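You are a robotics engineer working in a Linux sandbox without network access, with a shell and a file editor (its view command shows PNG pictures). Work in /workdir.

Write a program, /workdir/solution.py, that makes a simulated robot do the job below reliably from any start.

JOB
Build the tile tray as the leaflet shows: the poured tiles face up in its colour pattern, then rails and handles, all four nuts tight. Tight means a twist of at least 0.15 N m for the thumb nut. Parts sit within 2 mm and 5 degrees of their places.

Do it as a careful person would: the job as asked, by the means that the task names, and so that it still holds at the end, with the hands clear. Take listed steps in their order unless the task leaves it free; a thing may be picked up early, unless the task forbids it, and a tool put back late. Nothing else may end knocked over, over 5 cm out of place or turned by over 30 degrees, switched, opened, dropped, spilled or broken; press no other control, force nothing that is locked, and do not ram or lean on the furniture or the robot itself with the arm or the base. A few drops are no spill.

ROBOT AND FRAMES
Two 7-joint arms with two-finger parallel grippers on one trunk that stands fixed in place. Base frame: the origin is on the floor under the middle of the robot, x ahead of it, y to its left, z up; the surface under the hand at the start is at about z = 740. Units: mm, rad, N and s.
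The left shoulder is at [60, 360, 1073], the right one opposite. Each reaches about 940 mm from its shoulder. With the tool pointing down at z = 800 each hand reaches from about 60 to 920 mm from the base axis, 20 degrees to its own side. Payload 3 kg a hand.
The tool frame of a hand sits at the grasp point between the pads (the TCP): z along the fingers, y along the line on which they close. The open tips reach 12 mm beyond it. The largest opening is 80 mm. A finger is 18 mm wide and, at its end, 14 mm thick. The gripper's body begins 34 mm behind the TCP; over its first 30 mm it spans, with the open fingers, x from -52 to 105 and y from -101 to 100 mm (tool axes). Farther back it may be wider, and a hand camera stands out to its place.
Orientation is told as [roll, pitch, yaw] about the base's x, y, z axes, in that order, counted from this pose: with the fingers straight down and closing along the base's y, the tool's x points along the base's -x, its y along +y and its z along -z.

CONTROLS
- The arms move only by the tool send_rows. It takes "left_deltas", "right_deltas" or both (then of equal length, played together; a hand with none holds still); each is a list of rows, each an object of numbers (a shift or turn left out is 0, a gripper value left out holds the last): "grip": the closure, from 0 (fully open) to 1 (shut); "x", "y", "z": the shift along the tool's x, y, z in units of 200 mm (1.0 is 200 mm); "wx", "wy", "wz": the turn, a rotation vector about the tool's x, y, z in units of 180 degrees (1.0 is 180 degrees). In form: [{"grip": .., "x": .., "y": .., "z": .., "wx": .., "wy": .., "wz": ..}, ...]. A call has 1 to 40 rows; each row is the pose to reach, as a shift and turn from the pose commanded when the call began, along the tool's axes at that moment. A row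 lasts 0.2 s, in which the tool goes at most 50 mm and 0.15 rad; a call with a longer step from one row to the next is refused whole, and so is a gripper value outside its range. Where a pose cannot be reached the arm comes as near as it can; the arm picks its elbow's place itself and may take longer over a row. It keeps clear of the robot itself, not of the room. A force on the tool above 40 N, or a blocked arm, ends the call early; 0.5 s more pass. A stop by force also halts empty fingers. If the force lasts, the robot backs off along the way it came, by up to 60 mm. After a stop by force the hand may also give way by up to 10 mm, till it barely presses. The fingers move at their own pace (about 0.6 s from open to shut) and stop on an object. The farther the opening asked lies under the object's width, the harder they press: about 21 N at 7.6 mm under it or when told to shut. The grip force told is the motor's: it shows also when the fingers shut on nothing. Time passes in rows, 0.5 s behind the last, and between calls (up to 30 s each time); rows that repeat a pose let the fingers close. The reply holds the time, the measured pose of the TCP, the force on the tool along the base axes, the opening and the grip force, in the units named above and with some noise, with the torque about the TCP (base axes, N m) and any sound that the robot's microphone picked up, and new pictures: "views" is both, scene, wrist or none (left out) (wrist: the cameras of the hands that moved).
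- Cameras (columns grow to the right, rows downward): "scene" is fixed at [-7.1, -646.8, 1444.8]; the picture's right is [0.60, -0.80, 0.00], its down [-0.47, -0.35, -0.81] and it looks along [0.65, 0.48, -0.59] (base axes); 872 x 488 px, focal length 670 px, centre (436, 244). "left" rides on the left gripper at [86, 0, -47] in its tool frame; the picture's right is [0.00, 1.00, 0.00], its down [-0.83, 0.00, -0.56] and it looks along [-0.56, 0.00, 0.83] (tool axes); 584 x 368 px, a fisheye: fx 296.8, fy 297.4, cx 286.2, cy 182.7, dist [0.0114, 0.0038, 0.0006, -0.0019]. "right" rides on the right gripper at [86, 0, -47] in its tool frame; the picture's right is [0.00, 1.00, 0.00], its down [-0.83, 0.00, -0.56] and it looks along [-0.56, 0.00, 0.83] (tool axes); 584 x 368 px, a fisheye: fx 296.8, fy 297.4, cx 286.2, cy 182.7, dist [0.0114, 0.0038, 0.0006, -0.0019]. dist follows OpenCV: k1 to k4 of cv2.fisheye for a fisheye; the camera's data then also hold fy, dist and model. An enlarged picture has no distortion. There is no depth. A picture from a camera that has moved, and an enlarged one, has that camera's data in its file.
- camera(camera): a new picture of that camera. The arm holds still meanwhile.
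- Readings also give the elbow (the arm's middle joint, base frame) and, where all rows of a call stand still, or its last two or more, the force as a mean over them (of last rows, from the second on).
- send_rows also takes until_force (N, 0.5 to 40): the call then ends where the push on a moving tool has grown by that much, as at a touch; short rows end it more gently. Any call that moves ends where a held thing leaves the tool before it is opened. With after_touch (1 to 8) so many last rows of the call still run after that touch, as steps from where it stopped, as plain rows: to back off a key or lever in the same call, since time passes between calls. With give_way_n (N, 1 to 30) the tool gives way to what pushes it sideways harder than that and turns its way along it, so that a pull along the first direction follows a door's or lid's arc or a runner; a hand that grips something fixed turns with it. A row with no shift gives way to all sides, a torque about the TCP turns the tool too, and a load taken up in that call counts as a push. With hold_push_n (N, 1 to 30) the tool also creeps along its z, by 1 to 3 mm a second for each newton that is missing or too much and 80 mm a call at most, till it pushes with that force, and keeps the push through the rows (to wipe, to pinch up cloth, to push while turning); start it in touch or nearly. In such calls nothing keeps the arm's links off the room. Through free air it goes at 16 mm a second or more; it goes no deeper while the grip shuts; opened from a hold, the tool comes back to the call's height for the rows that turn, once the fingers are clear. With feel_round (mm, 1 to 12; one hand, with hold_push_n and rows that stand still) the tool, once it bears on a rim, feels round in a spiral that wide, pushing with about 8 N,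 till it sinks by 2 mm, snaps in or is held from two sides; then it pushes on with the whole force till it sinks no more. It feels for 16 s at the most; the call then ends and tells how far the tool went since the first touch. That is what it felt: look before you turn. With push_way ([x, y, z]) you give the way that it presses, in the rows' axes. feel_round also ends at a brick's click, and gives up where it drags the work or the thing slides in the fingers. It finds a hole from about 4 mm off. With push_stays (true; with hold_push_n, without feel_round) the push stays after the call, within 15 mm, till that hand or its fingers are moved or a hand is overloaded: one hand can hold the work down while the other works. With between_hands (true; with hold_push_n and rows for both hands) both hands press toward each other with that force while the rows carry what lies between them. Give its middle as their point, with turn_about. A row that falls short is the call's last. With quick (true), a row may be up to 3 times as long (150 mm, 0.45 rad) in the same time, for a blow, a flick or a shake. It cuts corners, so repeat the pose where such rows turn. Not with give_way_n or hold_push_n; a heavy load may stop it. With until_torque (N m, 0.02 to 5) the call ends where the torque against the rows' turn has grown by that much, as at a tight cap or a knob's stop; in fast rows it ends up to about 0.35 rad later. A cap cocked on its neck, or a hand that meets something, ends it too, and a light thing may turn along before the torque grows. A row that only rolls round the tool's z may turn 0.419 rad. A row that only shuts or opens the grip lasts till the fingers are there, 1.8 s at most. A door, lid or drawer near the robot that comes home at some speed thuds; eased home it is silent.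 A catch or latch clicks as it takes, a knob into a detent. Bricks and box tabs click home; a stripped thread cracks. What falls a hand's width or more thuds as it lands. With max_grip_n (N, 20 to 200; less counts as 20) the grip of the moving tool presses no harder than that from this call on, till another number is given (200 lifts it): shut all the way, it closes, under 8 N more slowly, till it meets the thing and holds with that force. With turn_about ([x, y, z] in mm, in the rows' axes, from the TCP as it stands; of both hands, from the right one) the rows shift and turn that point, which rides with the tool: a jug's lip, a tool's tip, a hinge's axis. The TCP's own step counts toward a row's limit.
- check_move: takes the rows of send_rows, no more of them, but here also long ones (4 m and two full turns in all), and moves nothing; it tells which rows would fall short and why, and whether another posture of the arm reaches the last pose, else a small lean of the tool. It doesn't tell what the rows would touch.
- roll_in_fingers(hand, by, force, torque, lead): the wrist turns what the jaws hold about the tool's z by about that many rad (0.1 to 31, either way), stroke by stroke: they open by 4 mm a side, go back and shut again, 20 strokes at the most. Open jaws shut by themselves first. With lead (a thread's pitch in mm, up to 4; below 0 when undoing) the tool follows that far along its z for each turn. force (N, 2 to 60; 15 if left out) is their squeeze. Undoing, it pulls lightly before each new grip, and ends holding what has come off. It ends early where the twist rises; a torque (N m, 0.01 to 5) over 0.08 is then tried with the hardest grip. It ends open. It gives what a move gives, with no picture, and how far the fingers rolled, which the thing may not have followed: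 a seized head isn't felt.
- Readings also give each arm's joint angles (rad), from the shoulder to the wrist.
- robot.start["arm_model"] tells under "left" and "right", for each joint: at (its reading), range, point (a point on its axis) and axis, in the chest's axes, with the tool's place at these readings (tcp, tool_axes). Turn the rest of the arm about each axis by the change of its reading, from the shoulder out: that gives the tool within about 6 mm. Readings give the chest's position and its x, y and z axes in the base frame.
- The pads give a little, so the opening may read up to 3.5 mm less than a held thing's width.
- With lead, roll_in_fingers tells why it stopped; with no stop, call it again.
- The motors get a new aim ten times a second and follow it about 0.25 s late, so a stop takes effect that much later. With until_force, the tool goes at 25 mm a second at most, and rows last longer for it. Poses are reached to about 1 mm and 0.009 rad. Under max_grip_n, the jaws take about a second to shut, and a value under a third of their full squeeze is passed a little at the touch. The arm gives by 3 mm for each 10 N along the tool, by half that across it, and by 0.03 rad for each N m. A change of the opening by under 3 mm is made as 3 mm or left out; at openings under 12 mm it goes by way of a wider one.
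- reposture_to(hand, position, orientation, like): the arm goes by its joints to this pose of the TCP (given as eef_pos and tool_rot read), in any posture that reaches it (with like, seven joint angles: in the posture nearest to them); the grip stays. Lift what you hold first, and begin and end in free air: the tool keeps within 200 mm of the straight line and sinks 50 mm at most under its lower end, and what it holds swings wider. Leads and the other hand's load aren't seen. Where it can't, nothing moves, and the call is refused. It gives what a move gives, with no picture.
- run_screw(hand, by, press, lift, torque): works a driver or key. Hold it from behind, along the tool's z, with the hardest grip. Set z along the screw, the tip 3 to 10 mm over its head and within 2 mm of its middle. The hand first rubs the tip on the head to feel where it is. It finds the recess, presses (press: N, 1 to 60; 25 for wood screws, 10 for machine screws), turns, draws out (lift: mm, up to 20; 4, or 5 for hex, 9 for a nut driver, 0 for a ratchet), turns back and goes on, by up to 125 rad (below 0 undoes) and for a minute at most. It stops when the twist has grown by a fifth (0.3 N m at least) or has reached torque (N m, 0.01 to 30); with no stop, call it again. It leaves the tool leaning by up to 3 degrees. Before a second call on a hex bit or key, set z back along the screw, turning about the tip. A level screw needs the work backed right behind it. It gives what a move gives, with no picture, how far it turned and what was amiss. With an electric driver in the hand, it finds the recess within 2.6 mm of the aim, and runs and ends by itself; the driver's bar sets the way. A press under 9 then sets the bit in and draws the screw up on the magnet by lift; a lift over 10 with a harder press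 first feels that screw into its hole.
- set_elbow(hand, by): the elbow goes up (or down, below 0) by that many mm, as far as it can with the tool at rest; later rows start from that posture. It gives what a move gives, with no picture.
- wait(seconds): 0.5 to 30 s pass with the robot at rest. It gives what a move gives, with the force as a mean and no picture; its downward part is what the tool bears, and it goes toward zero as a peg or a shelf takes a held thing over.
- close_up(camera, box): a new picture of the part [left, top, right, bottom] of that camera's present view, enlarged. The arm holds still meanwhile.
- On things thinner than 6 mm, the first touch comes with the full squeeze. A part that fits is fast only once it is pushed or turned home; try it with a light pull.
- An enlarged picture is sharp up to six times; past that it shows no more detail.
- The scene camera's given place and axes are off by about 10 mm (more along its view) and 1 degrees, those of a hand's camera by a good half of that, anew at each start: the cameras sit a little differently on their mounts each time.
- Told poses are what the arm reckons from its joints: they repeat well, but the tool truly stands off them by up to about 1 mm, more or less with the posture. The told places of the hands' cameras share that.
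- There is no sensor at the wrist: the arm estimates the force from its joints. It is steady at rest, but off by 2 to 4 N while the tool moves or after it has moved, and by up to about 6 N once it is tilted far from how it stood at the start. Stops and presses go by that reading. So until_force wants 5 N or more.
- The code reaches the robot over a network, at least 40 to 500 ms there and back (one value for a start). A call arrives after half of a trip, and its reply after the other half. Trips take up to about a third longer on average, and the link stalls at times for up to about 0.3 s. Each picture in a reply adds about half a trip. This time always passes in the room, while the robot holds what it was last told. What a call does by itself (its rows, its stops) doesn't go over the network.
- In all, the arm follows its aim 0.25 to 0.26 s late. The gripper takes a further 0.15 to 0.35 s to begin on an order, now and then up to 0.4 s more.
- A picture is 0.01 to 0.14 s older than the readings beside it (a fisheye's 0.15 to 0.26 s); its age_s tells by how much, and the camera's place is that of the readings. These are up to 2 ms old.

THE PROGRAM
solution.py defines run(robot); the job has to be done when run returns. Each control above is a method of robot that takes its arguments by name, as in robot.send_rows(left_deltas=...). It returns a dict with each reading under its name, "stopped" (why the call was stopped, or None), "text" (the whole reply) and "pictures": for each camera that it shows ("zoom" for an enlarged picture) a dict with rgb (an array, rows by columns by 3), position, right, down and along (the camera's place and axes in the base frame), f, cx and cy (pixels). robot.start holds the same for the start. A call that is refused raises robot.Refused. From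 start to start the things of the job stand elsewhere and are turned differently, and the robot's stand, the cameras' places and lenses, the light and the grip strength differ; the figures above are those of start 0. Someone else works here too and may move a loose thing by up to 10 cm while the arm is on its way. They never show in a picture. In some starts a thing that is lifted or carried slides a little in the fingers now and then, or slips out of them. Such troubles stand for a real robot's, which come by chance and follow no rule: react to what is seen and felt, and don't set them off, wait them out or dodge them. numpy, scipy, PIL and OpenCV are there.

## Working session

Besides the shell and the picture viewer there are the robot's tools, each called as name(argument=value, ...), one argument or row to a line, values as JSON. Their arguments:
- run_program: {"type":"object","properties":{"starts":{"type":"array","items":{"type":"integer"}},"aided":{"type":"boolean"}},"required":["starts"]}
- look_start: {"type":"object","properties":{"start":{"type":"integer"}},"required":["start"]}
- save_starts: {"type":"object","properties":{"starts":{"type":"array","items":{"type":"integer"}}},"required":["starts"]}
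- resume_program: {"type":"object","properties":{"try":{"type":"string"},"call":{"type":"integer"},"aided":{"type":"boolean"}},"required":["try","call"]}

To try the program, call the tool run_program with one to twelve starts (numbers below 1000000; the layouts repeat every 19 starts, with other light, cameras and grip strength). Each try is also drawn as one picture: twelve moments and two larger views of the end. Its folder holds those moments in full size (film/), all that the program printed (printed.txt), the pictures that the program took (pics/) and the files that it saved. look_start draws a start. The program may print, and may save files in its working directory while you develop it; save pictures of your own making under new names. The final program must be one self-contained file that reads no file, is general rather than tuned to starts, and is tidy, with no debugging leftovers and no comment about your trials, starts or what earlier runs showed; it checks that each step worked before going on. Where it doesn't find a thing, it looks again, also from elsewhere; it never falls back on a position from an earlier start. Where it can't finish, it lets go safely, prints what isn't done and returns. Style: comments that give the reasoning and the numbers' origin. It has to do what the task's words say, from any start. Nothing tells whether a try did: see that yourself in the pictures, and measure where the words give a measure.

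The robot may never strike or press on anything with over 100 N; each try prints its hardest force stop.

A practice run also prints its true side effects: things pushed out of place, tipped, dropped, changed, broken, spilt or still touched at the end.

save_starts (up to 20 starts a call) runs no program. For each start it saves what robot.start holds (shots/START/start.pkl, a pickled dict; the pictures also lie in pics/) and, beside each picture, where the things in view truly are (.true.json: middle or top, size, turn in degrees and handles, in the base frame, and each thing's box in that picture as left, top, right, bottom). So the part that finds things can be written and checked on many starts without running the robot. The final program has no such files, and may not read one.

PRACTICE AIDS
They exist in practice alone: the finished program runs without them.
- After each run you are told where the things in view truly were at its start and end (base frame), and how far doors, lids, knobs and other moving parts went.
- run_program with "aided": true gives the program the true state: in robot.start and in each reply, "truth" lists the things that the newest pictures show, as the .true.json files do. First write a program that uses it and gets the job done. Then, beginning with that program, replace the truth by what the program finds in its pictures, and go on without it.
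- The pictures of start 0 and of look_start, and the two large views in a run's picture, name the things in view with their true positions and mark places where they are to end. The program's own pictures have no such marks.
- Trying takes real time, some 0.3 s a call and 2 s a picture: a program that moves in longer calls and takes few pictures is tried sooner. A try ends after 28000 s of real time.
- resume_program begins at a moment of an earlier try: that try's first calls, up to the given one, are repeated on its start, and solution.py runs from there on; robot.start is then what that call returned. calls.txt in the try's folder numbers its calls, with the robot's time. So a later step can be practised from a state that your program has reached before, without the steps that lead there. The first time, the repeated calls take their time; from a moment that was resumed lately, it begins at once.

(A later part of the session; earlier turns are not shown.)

run_program(
  starts=[373,374,375,376,377,378,379,380,381,382,383,384],
  aided=false,
)

```text
start 373: the program ran to its end; ended at 1684 s after 510 calls; force stops 0; side effects: none; picture: runs/061_start373/film.png
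truly, at the start (base frame, mm): tray base middle [687.0, 34.0, 760.0], turned -86.0 degrees; poured tile middle [654.0, 544.0, 744.0], turned -68.0 degrees; poured tile middle [572.0, 561.0, 744.0], turned -91.0 degrees; poured tile middle [526.0, 277.0, 744.0], turned -6.0 degrees; poured tile middle [837.0, 342.0, 744.0], turned -89.0 degrees; poured tile middle [530.0, 439.0, 744.0], turned -44.0 degrees; poured tile middle [518.0, 69.0, 744.0], turned 103.0 degrees; poured tile middle [736.0, 247.0, 744.0], turned 96.0 degrees; poured tile middle [680.0, 329.0, 744.0], turned 105.0 degrees; poured tile middle [792.0, 487.0, 744.0], turned 92.0 degrees; poured tile middle [489.0, 187.0, 744.0], turned -38.0 degrees; poured tile middle [457.0, 348.0, 744.0], turned -77.0 degrees; poured tile middle [690.0, 457.0, 744.0], turned -137.0 degrees; side rail middle [559.0, -148.0, 748.0], turned 9.0 degrees; tray handle middle [583.0, -337.0, 758.0], turned 0.0 degrees; side rail middle [625.0, -202.0, 748.0], turned 0.0 degrees
truly, at the end (base frame, mm): tray base middle [667.0, 58.0, 760.0], turned -85.0 degrees; poured tile middle [620.0, -26.0, 756.0], turned -175.0 degrees; poured tile middle [718.0, 88.0, 756.0], turned -175.0 degrees; poured tile middle [722.0, 35.0, 756.0], turned 5.0 degrees; poured tile middle [726.0, -18.0, 756.0], turned 5.0 degrees; poured tile middle [661.0, 137.0, 756.0], turned -175.0 degrees; poured tile middle [612.0, 80.0, 756.0], turned -176.0 degrees; poured tile middle [669.0, 31.0, 756.0], turned 5.0 degrees; poured tile middle [616.0, 27.0, 756.0], turned 5.0 degrees; poured tile middle [608.0, 133.0, 756.0], turned 4.0 degrees; poured tile middle [665.0, 84.0, 756.0], turned 5.0 degrees; poured tile middle [673.0, -21.0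, 756.0], turned -175.0 degrees; poured tile middle [714.0, 141.0, 756.0], turned 95.0 degrees; side rail middle [574.0, 51.0, 760.0], turned 94.0 degrees; tray handle middle [676.0, -61.0, 786.0], turned -86.0 degrees; side rail middle [760.0, 65.0, 760.0], turned -86.0 degrees

start 374: the program ran to its end; ended at 1872 s after 553 calls; force stops 0; side effects: none; picture: runs/061_start374/film.png
truly, at the start (base frame, mm): tray base middle [552.0, 18.0, 760.0], turned -92.0 degrees; poured tile middle [527.0, 243.0, 744.0], turned -2.0 degrees; poured tile middle [386.0, 541.0, 744.0], turned -159.0 degrees; poured tile middle [417.0, 282.0, 744.0], turned 81.0 degrees; poured tile middle [604.0, 274.0, 744.0], turned -115.0 degrees; poured tile middle [536.0, 448.0, 744.0], turned -157.0 degrees; poured tile middle [372.0, 446.0, 744.0], turned -79.0 degrees; poured tile middle [387.0, 46.0, 744.0], turned 57.0 degrees; poured tile middle [595.0, 359.0, 744.0], turned 164.0 degrees; poured tile middle [651.0, 516.0, 744.0], turned 179.0 degrees; poured tile middle [381.0, 186.0, 744.0], turned 177.0 degrees; poured tile middle [441.0, 437.0, 744.0], turned 88.0 degrees; poured tile middle [814.0, 380.0, 744.0], turned 124.0 degrees; side rail middle [606.0, -410.0, 748.0], turned 162.0 degrees; tray handle middle [518.0, -261.0, 758.0], turned -81.0 degrees; side rail middle [487.0, -212.0, 748.0], turned 0.0 degrees
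truly, at the end (base frame, mm): tray base middle [478.0, -1.0, 760.0], turned -94.0 degrees; poured tile middle [420.0, -77.0, 756.0], turned -94.0 degrees; poured tile middle [533.0, 21.0, 756.0], turned 86.0 degrees; poured tile middle [480.0, 26.0, 756.0], turned 86.0 degrees; poured tile middle [525.0, -84.0, 756.0], turned -94.0 degrees; poured tile middle [484.0, 78.0, 756.0], turned 86.0 degrees; poured tile middle [529.0, -31.0, 756.0], turned 176.0 degrees; poured tile middle [427.0, 29.0, 756.0], turned 86.0 degrees; poured tile middle [423.0, -24.0, 756.0], turned 176.0 degrees; poured tile middle [431.0, 82.0, 756.0], turned 85.0 degrees; poured tile middle [476.0, -28.0, 756.0], turned 86.0 degrees; poured tile middle [473.0, -80.0, 756.0], turned -4.0 degrees; poured tile middle [537.0, 75.0, 756.0], turned -4.0 degrees; side rail middle [386.0, 5.0, 760.0], turned -94.0 degrees; tray handle middle [470.0, -120.0, 786.0], turned -94.0 degrees; side rail middle [572.0, -8.0, 760.0], turned 86.0 degrees

start 375: the program ran to its end; ended at 1790 s after 564 calls; force stops 1, the hardest at 40 N; side effects: none; picture: runs/061_start375/film.png
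truly, at the start (base frame, mm): tray base middle [583.0, -10.0, 760.0], turned -91.0 degrees; poured tile middle [449.0, 230.0, 744.0], turned 62.0 degrees; poured tile middle [531.0, 331.0, 744.0], turned -9.0 degrees; poured tile middle [407.0, -13.0, 744.0], turned 94.0 degrees; poured tile middle [602.0, 202.0, 744.0], turned -14.0 degrees; poured tile middle [693.0, 172.0, 744.0], turned 105.0 degrees; poured tile middle [704.0, 279.0, 744.0], turned 105.0 degrees; poured tile middle [742.0, -4.0, 744.0], turned 115.0 degrees; poured tile middle [428.0, 399.0, 744.0], turned 19.0 degrees; poured tile middle [776.0, 471.0, 744.0], turned -27.0 degrees; poured tile middle [547.0, 408.0, 744.0], turned -123.0 degrees; poured tile middle [497.0, 546.0, 744.0], turned -1.0 degrees; poured tile middle [800.0, 303.0, 744.0], turned 180.0 degrees; side rail middle [597.0, -211.0, 748.0], turned -2.0 degrees; tray handle middle [520.0, -329.0, 758.0], turned -112.0 degrees; side rail middle [575.0, -252.0, 748.0], turned 0.0 degrees
truly, at the end (base frame, mm): tray base middle [581.0, -11.0, 760.0], turned -91.0 degrees; poured tile middle [527.0, -90.0, 756.0], turned 89.0 degrees; poured tile middle [580.0, -91.0, 756.0], turned -1.0 degrees; poured tile middle [581.0, -38.0, 756.0], turned 178.0 degrees; poured tile middle [530.0, 69.0, 756.0], turned -1.0 degrees; poured tile middle [528.0, -37.0, 756.0], turned -1.0 degrees; poured tile middle [582.0, 15.0, 756.0], turned -1.0 degrees; poured tile middle [634.0, -39.0, 756.0], turned -1.0 degrees; poured tile middle [583.0, 68.0, 756.0], turned -91.0 degrees; poured tile middle [633.0, -92.0, 756.0], turned -1.0 degrees; poured tile middle [529.0, 16.0, 756.0], turned -1.0 degrees; poured tile middle [635.0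, 14.0, 756.0], turned -91.0 degrees; poured tile middle [636.0, 67.0, 756.0], turned 179.0 degrees; side rail middle [489.0, -10.0, 760.0], turned -91.0 degrees; tray handle middle [580.0, -130.0, 786.0], turned -91.0 degrees; side rail middle [674.0, -13.0, 760.0], turned 89.0 degrees

start 376: the program ran to its end; ended at 1769 s after 514 calls; force stops 0; side effects: none; picture: runs/061_start376/film.png
truly, at the start (base frame, mm): tray base middle [645.0, -20.0, 760.0], turned -90.0 degrees; poured tile middle [599.0, 201.0, 744.0], turned -86.0 degrees; poured tile middle [546.0, 515.0, 744.0], turned -23.0 degrees; poured tile middle [783.0, 479.0, 744.0], turned 100.0 degrees; poured tile middle [508.0, 390.0, 744.0], turned 19.0 degrees; poured tile middle [791.0, 51.0, 744.0], turned -5.0 degrees; poured tile middle [480.0, 272.0, 744.0], turned -101.0 degrees; poured tile middle [469.0, 196.0, 744.0], turned -119.0 degrees; poured tile middle [639.0, 501.0, 744.0], turned 85.0 degrees; poured tile middle [922.0, 260.0, 744.0], turned 163.0 degrees; poured tile middle [467.0, 101.0, 744.0], turned -14.0 degrees; poured tile middle [630.0, 383.0, 744.0], turned -130.0 degrees; poured tile middle [698.0, 238.0, 744.0], turned -141.0 degrees; side rail middle [630.0, -189.0, 748.0], turned -175.0 degrees; tray handle middle [711.0, -297.0, 758.0], turned -84.0 degrees; side rail middle [625.0, -252.0, 748.0], turned 0.0 degrees
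truly, at the end (base frame, mm): tray base middle [640.0, -22.0, 760.0], turned -90.0 degrees; poured tile middle [588.0, -102.0, 756.0], turned 180.0 degrees; poured tile middle [641.0, 57.0, 756.0], turned 0.0 degrees; poured tile middle [693.0, -49.0, 756.0], turned 0.0 degrees; poured tile middle [588.0, 58.0, 756.0], turned -90.0 degrees; poured tile middle [694.0, 4.0, 756.0], turned -90.0 degrees; poured tile middle [641.0, 4.0, 756.0], turned -90.0 degrees; poured tile middle [641.0, -48.0, 756.0], turned -90.0 degrees; poured tile middle [640.0, -102.0, 756.0], turned 90.0 degrees; poured tile middle [694.0, -102.0, 756.0], turned 90.0 degrees; poured tile middle [588.0, 4.0, 756.0], turned 0.0 degrees; poured tile middle [588.0, -49.0, 756.0], turned -90.0 degrees; poured tile middle [694.0, 57.0, 756.0], turned -90.0 degrees; side rail middle [733.0, -23.0, 760.0], turned -90.0 degrees; tray handle middle [641.0, -142.0, 786.0], turned -90.0 degrees; side rail middle [547.0, -22.0, 760.0], turned 90.0 degrees

start 377: the program ran to its end; ended at 2057 s after 538 calls; force stops 0; side effects: none; picture: runs/061_start377/film.png
truly, at the start (base frame, mm): tray base middle [665.0, 82.0, 760.0], turned 171.0 degrees; poured tile middle [527.0, 378.0, 744.0], turned -2.0 degrees; poured tile middle [637.0, 353.0, 744.0], turned -56.0 degrees; poured tile middle [546.0, 613.0, 744.0], turned -151.0 degrees; poured tile middle [694.0, 458.0, 744.0], turned 125.0 degrees; poured tile middle [471.0, 174.0, 744.0], turned -7.0 degrees; poured tile middle [641.0, 611.0, 744.0], turned -106.0 degrees; poured tile middle [559.0, 257.0, 744.0], turned 138.0 degrees; poured tile middle [701.0, 262.0, 744.0], turned -70.0 degrees; poured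 tile middle [780.0, 327.0, 744.0], turned 121.0 degrees; poured tile middle [881.0, 494.0, 744.0], turned -16.0 degrees; poured tile middle [514.0, 456.0, 744.0], turned -89.0 degrees; poured tile middle [786.0, 452.0, 744.0], turned -173.0 degrees; side rail middle [475.0, -115.0, 748.0], turned 87.0 degrees; tray handle middle [699.0, -172.0, 758.0], turned -83.0 degrees; side rail middle [683.0, -107.0, 748.0], turned 179.0 degrees
truly, at the end (base frame, mm): tray base middle [584.0, -19.0, 760.0], turned 172.0 degrees; poured tile middle [655.0, -83.0, 756.0], turned -8.0 degrees; poured tile middle [505.0, -9.0, 756.0], turned -98.0 degrees; poured tile middle [558.0, -16.0, 756.0], turned 82.0 degrees; poured tile middle [498.0, -61.0, 756.0], turned 82.0 degrees; poured tile middle [603.0, -76.0, 756.0], turned -8.0 degrees; poured tile middle [610.0, -23.0, 756.0], turned -98.0 degrees; poured tile middle [550.0, -68.0, 756.0], turned 172.0 degrees; poured tile middle [663.0, -31.0, 756.0], turned -98.0 degrees; poured tile middle [670.0, 22.0, 756.0], turned 82.0 degrees; poured tile middle [618.0, 29.0, 756.0], turned -8.0 degrees; poured tile middle [565.0, 37.0, 756.0], turned 172.0 degrees; poured tile middle [513.0, 44.0, 756.0], turned 82.0 degrees; side rail middle [597.0, 73.0, 760.0], turned -8.0 degrees; tray handle middle [702.0, -36.0, 786.0], turned -8.0 degrees; side rail middle [570.0, -112.0, 760.0], turned 172.0 degrees

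start 378: the program ran to its end; ended at 2034 s after 594 calls; force stops 0; side effects: none; picture: runs/061_start378/film.png
truly, at the start (base frame, mm): tray base middle [723.0, 72.0, 760.0], turned -95.0 degrees; poured tile middle [897.0, 493.0, 744.0], turned -110.0 degrees; poured tile middle [581.0, 552.0, 744.0], turned -82.0 degrees; poured tile middle [622.0, 469.0, 744.0], turned -115.0 degrees; poured tile middle [916.0, 301.0, 744.0], turned -65.0 degrees; poured tile middle [567.0, 180.0, 744.0], turned 2.0 degrees; poured tile middle [576.0, 259.0, 744.0], turned -34.0 degrees; poured tile middle [511.0, 7.0, 744.0], turned 79.0 degrees; poured tile middle [787.0, 450.0, 744.0], turned 84.0 degrees; poured tile middle [750.0, 295.0, 744.0], turned 23.0 degrees; poured tile middle [520.0, 335.0, 744.0], turned -173.0 degrees; poured tile middle [508.0, 476.0, 744.0], turned -12.0 degrees; poured tile middle [662.0, 376.0, 744.0], turned 135.0 degrees; side rail middle [675.0, -100.0, 748.0], turned 0.0 degrees; tray handle middle [733.0, -403.0, 758.0], turned -9.0 degrees; side rail middle [616.0, -149.0, 748.0], turned -173.0 degrees
truly, at the end (base frame, mm): tray base middle [611.0, 78.0, 760.0], turned -84.0 degrees; poured tile middle [656.0, 162.0, 756.0], turned -174.0 degrees; poured tile middle [661.0, 110.0, 756.0], turned -175.0 degrees; poured tile middle [608.0, 104.0, 756.0], turned -85.0 degrees; poured tile middle [672.0, 4.0, 756.0], turned -174.0 degrees; poured tile middle [603.0, 157.0, 756.0], turned -84.0 degrees; poured tile middle [556.0, 99.0, 756.0], turned 6.0 degrees; poured tile middle [614.0, 52.0, 756.0], turned 96.0 degrees; poured tile middle [619.0, -2.0, 756.0], turned 96.0 degrees; poured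 tile middle [551.0, 152.0, 756.0], turned -84.0 degrees; poured tile middle [666.0, 56.0, 756.0], turned 96.0 degrees; poured tile middle [561.0, 47.0, 756.0], turned 6.0 degrees; poured tile middle [566.0, -6.0, 756.0], turned 6.0 degrees; side rail middle [519.0, 69.0, 760.0], turned -84.0 degrees; tray handle middle [623.0, -41.0, 786.0], turned -85.0 degrees; side rail middle [704.0, 87.0, 760.0], turned 96.0 degrees

start 379: the program ran to its end; ended at 1768 s after 508 calls; force stops 0; side effects: none; picture: runs/061_start379/film.png
truly, at the start (base frame, mm): tray base middle [631.0, 134.0, 760.0], turned -95.0 degrees; poured tile middle [803.0, 351.0, 744.0], turned 101.0 degrees; poured tile middle [870.0, 433.0, 744.0], turned 78.0 degrees; poured tile middle [492.0, 671.0, 744.0], turned 61.0 degrees; poured tile middle [540.0, 485.0, 744.0], turned 156.0 degrees; poured tile middle [471.0, 181.0, 744.0], turned 11.0 degrees; poured tile middle [864.0, 514.0, 744.0], turned 130.0 degrees; poured tile middle [464.0, 79.0, 744.0], turned -179.0 degrees; poured tile middle [508.0, 333.0, 744.0], turned 8.0 degrees; poured tile middle [672.0, 349.0, 744.0], turned 177.0 degrees; poured tile middle [738.0, 436.0, 744.0], turned -23.0 degrees; poured tile middle [458.0, 469.0, 744.0], turned 43.0 degrees; poured tile middle [767.0, 593.0, 744.0], turned 92.0 degrees; side rail middle [667.0, -33.0, 748.0], turned -2.0 degrees; tray handle middle [605.0, -255.0, 758.0], turned 91.0 degrees; side rail middle [598.0, -119.0, 748.0], turned -4.0 degrees
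truly, at the end (base frame, mm): tray base middle [624.0, 131.0, 760.0], turned -94.0 degrees; poured tile middle [565.0, 56.0, 756.0], turned -4.0 degrees; poured tile middle [678.0, 154.0, 756.0], turned -4.0 degrees; poured tile middle [625.0, 158.0, 756.0], turned -94.0 degrees; poured tile middle [671.0, 48.0, 756.0], turned 176.0 degrees; poured tile middle [569.0, 109.0, 756.0], turned -94.0 degrees; poured tile middle [675.0, 101.0, 756.0], turned -4.0 degrees; poured tile middle [573.0, 162.0, 756.0], turned 86.0 degrees; poured tile middle [618.0, 52.0, 756.0], turned -94.0 degrees; poured tile middle [576.0, 215.0, 756.0], turned 176.0 degrees; poured tile middle [622.0, 105.0, 756.0], turned -4.0 degrees; poured tile middle [629.0, 211.0, 756.0], turned -94.0 degrees; poured tile middle [682.0, 207.0, 756.0], turned -4.0 degrees; side rail middle [531.0, 137.0, 760.0], turned -94.0 degrees; tray handle middle [632.0, 250.0, 786.0], turned -94.0 degrees; side rail middle [716.0, 125.0, 760.0], turned -94.0 degrees

start 380: the program ran to its end; ended at 1951 s after 562 calls; force stops 0; side effects: none; picture: runs/061_start380/film.png
truly, at the start (base frame, mm): tray base middle [635.0, 30.0, 760.0], turned 85.0 degrees; poured tile middle [640.0, 378.0, 744.0], turned 14.0 degrees; poured tile middle [797.0, 369.0, 744.0], turned -32.0 degrees; poured tile middle [475.0, 525.0, 744.0], turned -27.0 degrees; poured tile middle [776.0, 273.0, 744.0], turned 26.0 degrees; poured tile middle [538.0, 256.0, 744.0], turned 136.0 degrees; poured tile middle [469.0, 413.0, 744.0], turned -130.0 degrees; poured tile middle [467.0, -1.0, 744.0], turned 31.0 degrees; poured tile middle [572.0, 451.0, 744.0], turned 171.0 degrees; poured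 tile middle [692.0, 565.0, 744.0], turned 84.0 degrees; poured tile middle [666.0, 495.0, 744.0], turned -83.0 degrees; poured tile middle [556.0, 340.0, 744.0], turned -103.0 degrees; poured tile middle [696.0, 260.0, 744.0], turned -92.0 degrees; side rail middle [731.0, -405.0, 748.0], turned 90.0 degrees; tray handle middle [564.0, -237.0, 758.0], turned -90.0 degrees; side rail middle [625.0, -202.0, 748.0], turned 0.0 degrees
truly, at the end (base frame, mm): tray base middle [617.0, 38.0, 760.0], turned 96.0 degrees; poured tile middle [662.0, 123.0, 756.0], turned -84.0 degrees; poured tile middle [667.0, 70.0, 756.0], turned 5.0 degrees; poured tile middle [672.0, 17.0, 756.0], turned -174.0 degrees; poured tile middle [556.0, 113.0, 756.0], turned -85.0 degrees; poured tile middle [625.0, -41.0, 756.0], turned -174.0 degrees; poured tile middle [614.0, 65.0, 756.0], turned 96.0 degrees; poured tile middle [619.0, 12.0, 756.0], turned 95.0 degrees; poured tile middle [566.0, 7.0, 756.0], turned -175.0 degrees; poured tile middle [677.0, -36.0, 756.0], turned 96.0 degrees; poured tile middle [561.0, 60.0, 756.0], turned -85.0 degrees; poured tile middle [609.0, 118.0, 756.0], turned -85.0 degrees; poured tile middle [572.0, -46.0, 756.0], turned -175.0 degrees; side rail middle [525.0, 30.0, 760.0], turned 95.0 degrees; tray handle middle [629.0, -80.0, 786.0], turned -85.0 degrees; side rail middle [709.0, 47.0, 760.0], turned -84.0 degrees

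start 381: the program ran to its end; ended at 2885 s after 743 calls; force stops 0; side effects: none; picture: runs/061_start381/film.png
truly, at the start (base frame, mm): tray base middle [733.0, 77.0, 760.0], turned -96.0 degrees; poured tile middle [904.0, 465.0, 744.0], turned 84.0 degrees; poured tile middle [638.0, 285.0, 744.0], turned 120.0 degrees; poured tile middle [531.0, 9.0, 744.0], turned -149.0 degrees; poured tile middle [557.0, 336.0, 744.0], turned -7.0 degrees; poured tile middle [563.0, 203.0, 744.0], turned 173.0 degrees; poured tile middle [534.0, 549.0, 744.0], turned -59.0 degrees; poured tile middle [865.0, 282.0, 744.0], turned -175.0 degrees; poured tile middle [636.0, 524.0, 744.0], turned -129.0 degrees; poured tile middle [844.0, 367.0, 744.0], turned -52.0 degrees; poured tile middle [709.0, 373.0, 744.0], turned 46.0 degrees; poured tile middle [785.0, 273.0, 744.0], turned -78.0 degrees; poured tile middle [761.0, 543.0, 744.0], turned 132.0 degrees; side rail middle [667.0, -113.0, 748.0], turned 0.0 degrees; tray handle middle [599.0, -217.0, 758.0], turned -94.0 degrees; side rail middle [675.0, -152.0, 748.0], turned 0.0 degrees
truly, at the end (base frame, mm): tray base middle [703.0, 156.0, 760.0], turned -108.0 degrees; poured tile middle [778.0, 215.0, 756.0], turned -18.0 degrees; poured tile middle [678.0, 80.0, 756.0], turned -18.0 degrees; poured tile middle [661.0, 198.0, 756.0], turned -108.0 degrees; poured tile middle [677.0, 248.0, 756.0], turned -18.0 degrees; poured tile middle [644.0, 147.0, 756.0], turned 162.0 degrees; poured tile middle [711.0, 181.0, 756.0], turned 162.0 degrees; poured tile middle [745.0, 114.0, 756.0], turned 72.0 degrees; poured tile middle [762.0, 165.0, 756.0], turned 72.0 degrees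; poured tile middle [728.0, 64.0, 756.0], turned 162.0 degrees; poured tile middle [695.0, 131.0, 756.0], turned -108.0 degrees; poured tile middle [728.0, 232.0, 756.0], turned 162.0 degrees; poured tile middle [627.0, 97.0, 756.0], turned -18.0 degrees; side rail middle [615.0, 186.0, 760.0], turned -108.0 degrees; tray handle middle [740.0, 270.0, 786.0], turned -108.0 degrees; side rail middle [790.0, 127.0, 760.0], turned -108.0 degrees

start 382: the program ran to its end; ended at 1947 s after 605 calls; force stops 0; side effects: none; picture: runs/061_start382/film.png
truly, at the start (base frame, mm): tray base middle [703.0, -39.0, 760.0], turned -91.0 degrees; poured tile middle [887.0, 285.0, 744.0], turned 128.0 degrees; poured tile middle [719.0, 400.0, 744.0], turned 64.0 degrees; poured tile middle [756.0, 500.0, 744.0], turned -53.0 degrees; poured tile middle [597.0, 393.0, 744.0], turned 144.0 degrees; poured tile middle [669.0, 161.0, 744.0], turned -157.0 degrees; poured tile middle [570.0, 279.0, 744.0], turned 101.0 degrees; poured tile middle [878.0, -87.0, 744.0], turned 31.0 degrees; poured tile middle [648.0, 295.0, 744.0], turned -154.0 degrees; poured tile middle [881.0, 374.0, 744.0], turned 96.0 degrees; poured tile middle [754.0, 288.0, 744.0], turned 164.0 degrees; poured tile middle [632.0, 539.0, 744.0], turned 52.0 degrees; poured tile middle [871.0, 203.0, 744.0], turned 159.0 degrees; side rail middle [725.0, -200.0, 748.0], turned 0.0 degrees; tray handle middle [683.0, -312.0, 758.0], turned -91.0 degrees; side rail middle [761.0, -252.0, 748.0], turned 2.0 degrees
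truly, at the end (base frame, mm): tray base middle [656.0, -20.0, 760.0], turned -92.0 degrees; poured tile middle [711.0, 58.0, 756.0], turned 88.0 degrees; poured tile middle [710.0, 5.0, 756.0], turned 88.0 degrees; poured tile middle [657.0, 7.0, 756.0], turned 178.0 degrees; poured tile middle [605.0, 61.0, 756.0], turned 178.0 degrees; poured tile middle [654.0, -99.0, 756.0], turned 178.0 degrees; poured tile middle [603.0, 8.0, 756.0], turned -2.0 degrees; poured tile middle [708.0, -48.0, 756.0], turned 88.0 degrees; poured tile middle [658.0, 59.0, 756.0], turned 88.0 degrees; poured tile middle [707.0, -101.0, 756.0], turned 88.0 degrees; poured tile middle [655.0, -46.0, 756.0], turned 179.0 degrees; poured tile middle [602.0, -45.0, 756.0], turned -92.0 degrees; poured tile middle [601.0, -98.0, 756.0], turned 89.0 degrees; side rail middle [749.0, -23.0, 760.0], turned 88.0 degrees; tray handle middle [654.0, -139.0, 786.0], turned -92.0 degrees; side rail middle [563.0, -17.0, 760.0], turned 89.0 degrees

start 383: the program ran to its end; ended at 1682 s after 537 calls; force stops 1, the hardest at 40 N; side effects: none; picture: runs/061_start383/film.png
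truly, at the start (base frame, mm): tray base middle [695.0, -47.0, 760.0], turned -53.0 degrees; poured tile middle [863.0, 169.0, 744.0], turned -83.0 degrees; poured tile middle [674.0, 394.0, 744.0], turned -78.0 degrees; poured tile middle [582.0, 332.0, 744.0], turned 136.0 degrees; poured tile middle [753.0, 235.0, 744.0], turned 154.0 degrees; poured tile middle [574.0, 542.0, 744.0], turned -65.0 degrees; poured tile middle [583.0, 203.0, 744.0], turned 171.0 degrees; poured tile middle [679.0, 177.0, 744.0], turned 175.0 degrees; poured tile middle [671.0, 284.0, 744.0], turned -79.0 degrees; poured tile middle [503.0, 209.0, 744.0], turned -48.0 degrees; poured tile middle [891.0, 383.0, 744.0], turned 166.0 degrees; poured tile middle [677.0, 522.0, 744.0], turned -115.0 degrees; poured tile middle [844.0, 255.0, 744.0], turned -178.0 degrees; side rail middle [507.0, -200.0, 748.0], turned -92.0 degrees; tray handle middle [675.0, -309.0, 758.0], turned -80.0 degrees; side rail middle [683.0, -249.0, 748.0], turned 2.0 degrees
truly, at the end (base frame, mm): tray base middle [642.0, -40.0, 760.0], turned -76.0 degrees; poured tile middle [675.0, 50.0, 756.0], turned -166.0 degrees; poured tile middle [662.0, -117.0, 756.0], turned -166.0 degrees; poured tile middle [636.0, -14.0, 756.0], turned -166.0 degrees; poured tile middle [713.0, -104.0, 756.0], turned -166.0 degrees; poured tile middle [688.0, -1.0, 756.0], turned -166.0 degrees; poured tile middle [649.0, -66.0, 756.0], turned -166.0 degrees; poured tile middle [585.0, -27.0, 756.0], turned -166.0 degrees; poured tile middle [598.0, -78.0, 756.0], turned -166.0 degrees; poured tile middle [572.0, 25.0, 756.0], turned 14.0 degrees; poured tile middle [700.0, -53.0, 756.0], turned 104.0 degrees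; poured tile middle [623.0, 37.0, 756.0], turned -76.0 degrees; poured tile middle [611.0, -130.0, 756.0], turned 104.0 degrees; side rail middle [552.0, -63.0, 760.0], turned -76.0 degrees; tray handle middle [672.0, -156.0, 786.0], turned -76.0 degrees; side rail middle [732.0, -17.0, 760.0], turned 104.0 degrees

start 384: the program ran to its end; ended at 1984 s after 581 calls; force stops 0; side effects: none; picture: runs/061_start384/film.png
truly, at the start (base frame, mm): tray base middle [695.0, 80.0, 760.0], turned -90.0 degrees; poured tile middle [872.0, 421.0, 744.0], turned -165.0 degrees; poured tile middle [567.0, 308.0, 744.0], turned -82.0 degrees; poured tile middle [662.0, 399.0, 744.0], turned -41.0 degrees; poured tile middle [807.0, 522.0, 744.0], turned -1.0 degrees; poured tile middle [520.0, 68.0, 744.0], turned -69.0 degrees; poured tile middle [767.0, 256.0, 744.0], turned 83.0 degrees; poured tile middle [540.0, 155.0, 744.0], turned 74.0 degrees; poured tile middle [533.0, 408.0, 744.0], turned 83.0 degrees; poured tile middle [798.0, 337.0, 744.0], turned -170.0 degrees; poured tile middle [594.0, 555.0, 744.0], turned 65.0 degrees; poured tile middle [649.0, 302.0, 744.0], turned 98.0 degrees; poured tile middle [746.0, 415.0, 744.0], turned 79.0 degrees; side rail middle [874.0, 131.0, 748.0], turned 84.0 degrees; tray handle middle [695.0, -455.0, 758.0], turned -51.0 degrees; side rail middle [623.0, -132.0, 748.0], turned 2.0 degrees
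truly, at the end (base frame, mm): tray base middle [676.0, 78.0, 760.0], turned -102.0 degrees; poured tile middle [743.0, 145.0, 756.0], turned 78.0 degrees; poured tile middle [691.0, 156.0, 756.0], turned 169.0 degrees; poured tile middle [681.0, 104.0, 756.0], turned 168.0 degrees; poured tile middle [712.0, -11.0, 756.0], turned -102.0 degrees; poured tile middle [618.0, 63.0, 756.0], turned -12.0 degrees; poured tile middle [670.0, 52.0, 756.0], turned 78.0 degrees; poured tile middle [629.0, 115.0, 756.0], turned 79.0 degrees; poured tile middle [733.0, 93.0, 756.0], turned 79.0 degrees; poured tile middle [640.0, 167.0, 756.0], turned 78.0 degrees; poured tile middle [722.0, 42.0, 756.0], turned -102.0 degrees; poured tile middle [660.0, 0.0, 756.0], turned -12.0 degrees; poured tile middle [608.0, 11.0, 756.0], turned 79.0 degrees; side rail middle [767.0, 60.0, 760.0], turned 79.0 degrees; tray handle middle [652.0, -39.0, 786.0], turned -102.0 degrees; side rail middle [585.0, 97.0, 760.0], turned -102.0 degrees
```

```bash
cd /workdir; cmp solution.py runs/061_start373/solution.py && echo same; cat dev/ends.py; echo ----; cat dev/ends2.py; echo ----; cat dev/seq.py; echo ---; wc -c runs/061_*/printed.txt; dev/py dev/ends.py 061; ls runs/061_start373
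```

```text
same
from lib import *
run_=sys.argv[1]; ims=[]; nuts=[]
for d in sorted(glob.glob(f'/workdir/runs/{run_}_*/')):
    name=d.split('start')[-1][:-1]
    im=cv2.imread(sorted(glob.glob(d+'film/*.png'))[-1])
    hsv=cv2.cvtColor(im,cv2.COLOR_BGR2HSV); m=((hsv[...,0]>150)&(hsv[...,0]<176)&(hsv[...,1]>120)&(hsv[...,2]>120)).astype(np.float32)
    y,x=np.unravel_index(cv2.GaussianBlur(m,(0,0),25).argmax(),m.shape)
    c=cv2.getRectSubPix(im,(210,210),(float(x),float(y))); c=cv2.resize(c,(380,380),interpolation=cv2.INTER_CUBIC); cv2.putText(c,name,(4,20),0,0.7,(255,255,255),2); ims.append(c)
    calls=[l.split() for l in open(d+'calls.txt')]
    kinds=[c[3] for c in calls]; groups=[]
    for i,k in enumerate(kinds):
        if k=='roll_in_fingers':
            if groups and i-groups[-1][-1]<=5: groups[-1].append(i)
            else: groups.append([i])
    print(name,'recoveries',kinds.count('wait')//2,'roll calls per nut',[len(g) for g in groups],'seconds',[round(float(calls[g[-1]][1])-float(calls[g[0]-1][1])) for g in groups])
    files=sorted((f for f in glob.glob(d+'pics/*.png') if not os.path.basename(f).startswith('000')),key=lambda f:int(os.path.basename(f).split('_')[0]))
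    ns=[i for i,k in enumerate(kinds) if k in('close_up','camera')]; F=dict(zip(ns,files[len(files)-len(ns):]))
    for g in groups:
        i=next(i for i in ns if i>g[-1]); z=cv2.imread(F[i]); k=190/max(z.shape[:2]); z=cv2.resize(z,None,fx=k,fy=k,interpolation=cv2.INTER_AREA); cv2.putText(z,name,(2,12),0,0.45,(255,255,255),1); nuts.append(z)
mont(nuts,8); os.rename('/workdir/view/a.png','/workdir/view/b.png'); mont(ims,4)
----
from lib import *
ims=[]
for s in (363,368,369,370):
    d=f'/workdir/runs/060_start{s}/'; fs=sorted(glob.glob(d+'film/*.png'))
    for f in fs[-4:]:
        im=cv2.imread(f); im=cv2.resize(im[40:440,150:750],None,fx=0.62,fy=0.62,interpolation=cv2.INTER_AREA); cv2.putText(im,f'{s} {os.path.basename(f)}',(2,14),0,0.5,(0,255,255),1); ims.append(im)
mont(ims,4); os.rename('/workdir/view/a.png','/workdir/view/b.png')
ims=[]
for d in sorted(glob.glob('/workdir/runs/060_*/')):
    name=d.split('start')[-1][:-1]
    calls=[l.split() for l in open(d+'calls.txt')]; kinds=[c[3] for c in calls]
    files=sorted((f for f in glob.glob(d+'pics/*.png') if not os.path.basename(f).startswith('000')),key=lambda f:int(os.path.basename(f).split('_')[0]))
    ns=[i for i,k in enumerate(kinds) if k in('close_up','camera')]; F=dict(zip(ns,files[len(files)-len(ns):]))
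    last=-99
    for i,k in enumerate(kinds):
        if k=='wait':
            if i-last>6:
                j=max(n for n in ns if n<i)
                print(name,i+1,calls[i][1],' '.join(f"{c[3][:5]}:{float(c[1])-float(p[1]):.1f}" for p,c in zip(calls[i-7:i+3],calls[i-6:i+4])))
                z=cv2.imread(F[j]); q=250/max(z.shape[:2]); z=cv2.resize(z,None,fx=q,fy=q,interpolation=cv2.INTER_AREA); cv2.putText(z,f'{name}:{j+1} +{i-j-1}',(2,12),0,0.45,(0,255,255),1); ims.append(z)
            last=i
mont(ims,6)
----
from lib import *
d=glob.glob(f'/workdir/runs/{sys.argv[1]}*/')[0]
calls=[l.split() for l in open(d+'calls.txt')]; kinds=[c[3] for c in calls]
files=sorted((f for f in glob.glob(d+'pics/*.png') if not os.path.basename(f).startswith('000')),key=lambda f:int(os.path.basename(f).split('_')[0]))
ns=[i for i,k in enumerate(kinds) if k in('close_up','camera')]; F=dict(zip(ns,files[len(files)-len(ns):])); ims=[]
for a in sys.argv[2:]:
    lo,hi=map(int,a.split('-'))
    for j in ns:
        if lo<=j+1<=hi and kinds[j]=='close_up':
            z=cv2.imread(F[j]); q=200/max(z.shape[:2]); z=cv2.resize(z,None,fx=q,fy=q,interpolation=cv2.INTER_AREA); cv2.putText(z,f'{j+1}',(2,12),0,0.45,(0,255,255),1); ims.append(z)
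mont(ims,7)
---
0 runs/061_start373/printed.txt
0 runs/061_start374/printed.txt
0 runs/061_start375/printed.txt
0 runs/061_start376/printed.txt
0 runs/061_start377/printed.txt
0 runs/061_start378/printed.txt
0 runs/061_start379/printed.txt
0 runs/061_start380/printed.txt
0 runs/061_start381/printed.txt
0 runs/061_start382/printed.txt
0 runs/061_start383/printed.txt
0 runs/061_start384/printed.txt
0 total
373 recoveries 0 roll calls per nut [7, 4, 7, 8] seconds [328, 181, 293, 288]
374 recoveries 0 roll calls per nut [5, 6, 5, 7] seconds [294, 342, 284, 342]
375 recoveries 2 roll calls per nut [4, 8, 8, 7] seconds [168, 270, 345, 316]
376 recoveries 0 roll calls per nut [6, 7, 8, 6] seconds [337, 297, 271, 266]
377 recoveries 0 roll calls per nut [5, 5, 6, 5] seconds [295, 305, 346, 283]
378 recoveries 1 roll calls per nut [6, 8, 8, 7] seconds [241, 315, 317, 291]
379 recoveries 0 roll calls per nut [4, 4, 6, 6] seconds [262, 270, 307, 288]
380 recoveries 2 roll calls per nut [4, 5, 6, 5] seconds [260, 328, 301, 300]
381 recoveries 4 roll calls per nut [3, 10, 3, 6, 6, 4, 5] seconds [210, 419, 180, 320, 302, 245, 264]
382 recoveries 1 roll calls per nut [5, 5, 8, 8] seconds [273, 293, 320, 322]
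383 recoveries 0 roll calls per nut [4, 7, 6, 5] seconds [172, 330, 277, 201]
384 recoveries 0 roll calls per nut [5, 5, 6, 6] seconds [290, 317, 324, 388]
calls.txt
film
film.png
pics
printed.txt
solution.py
```

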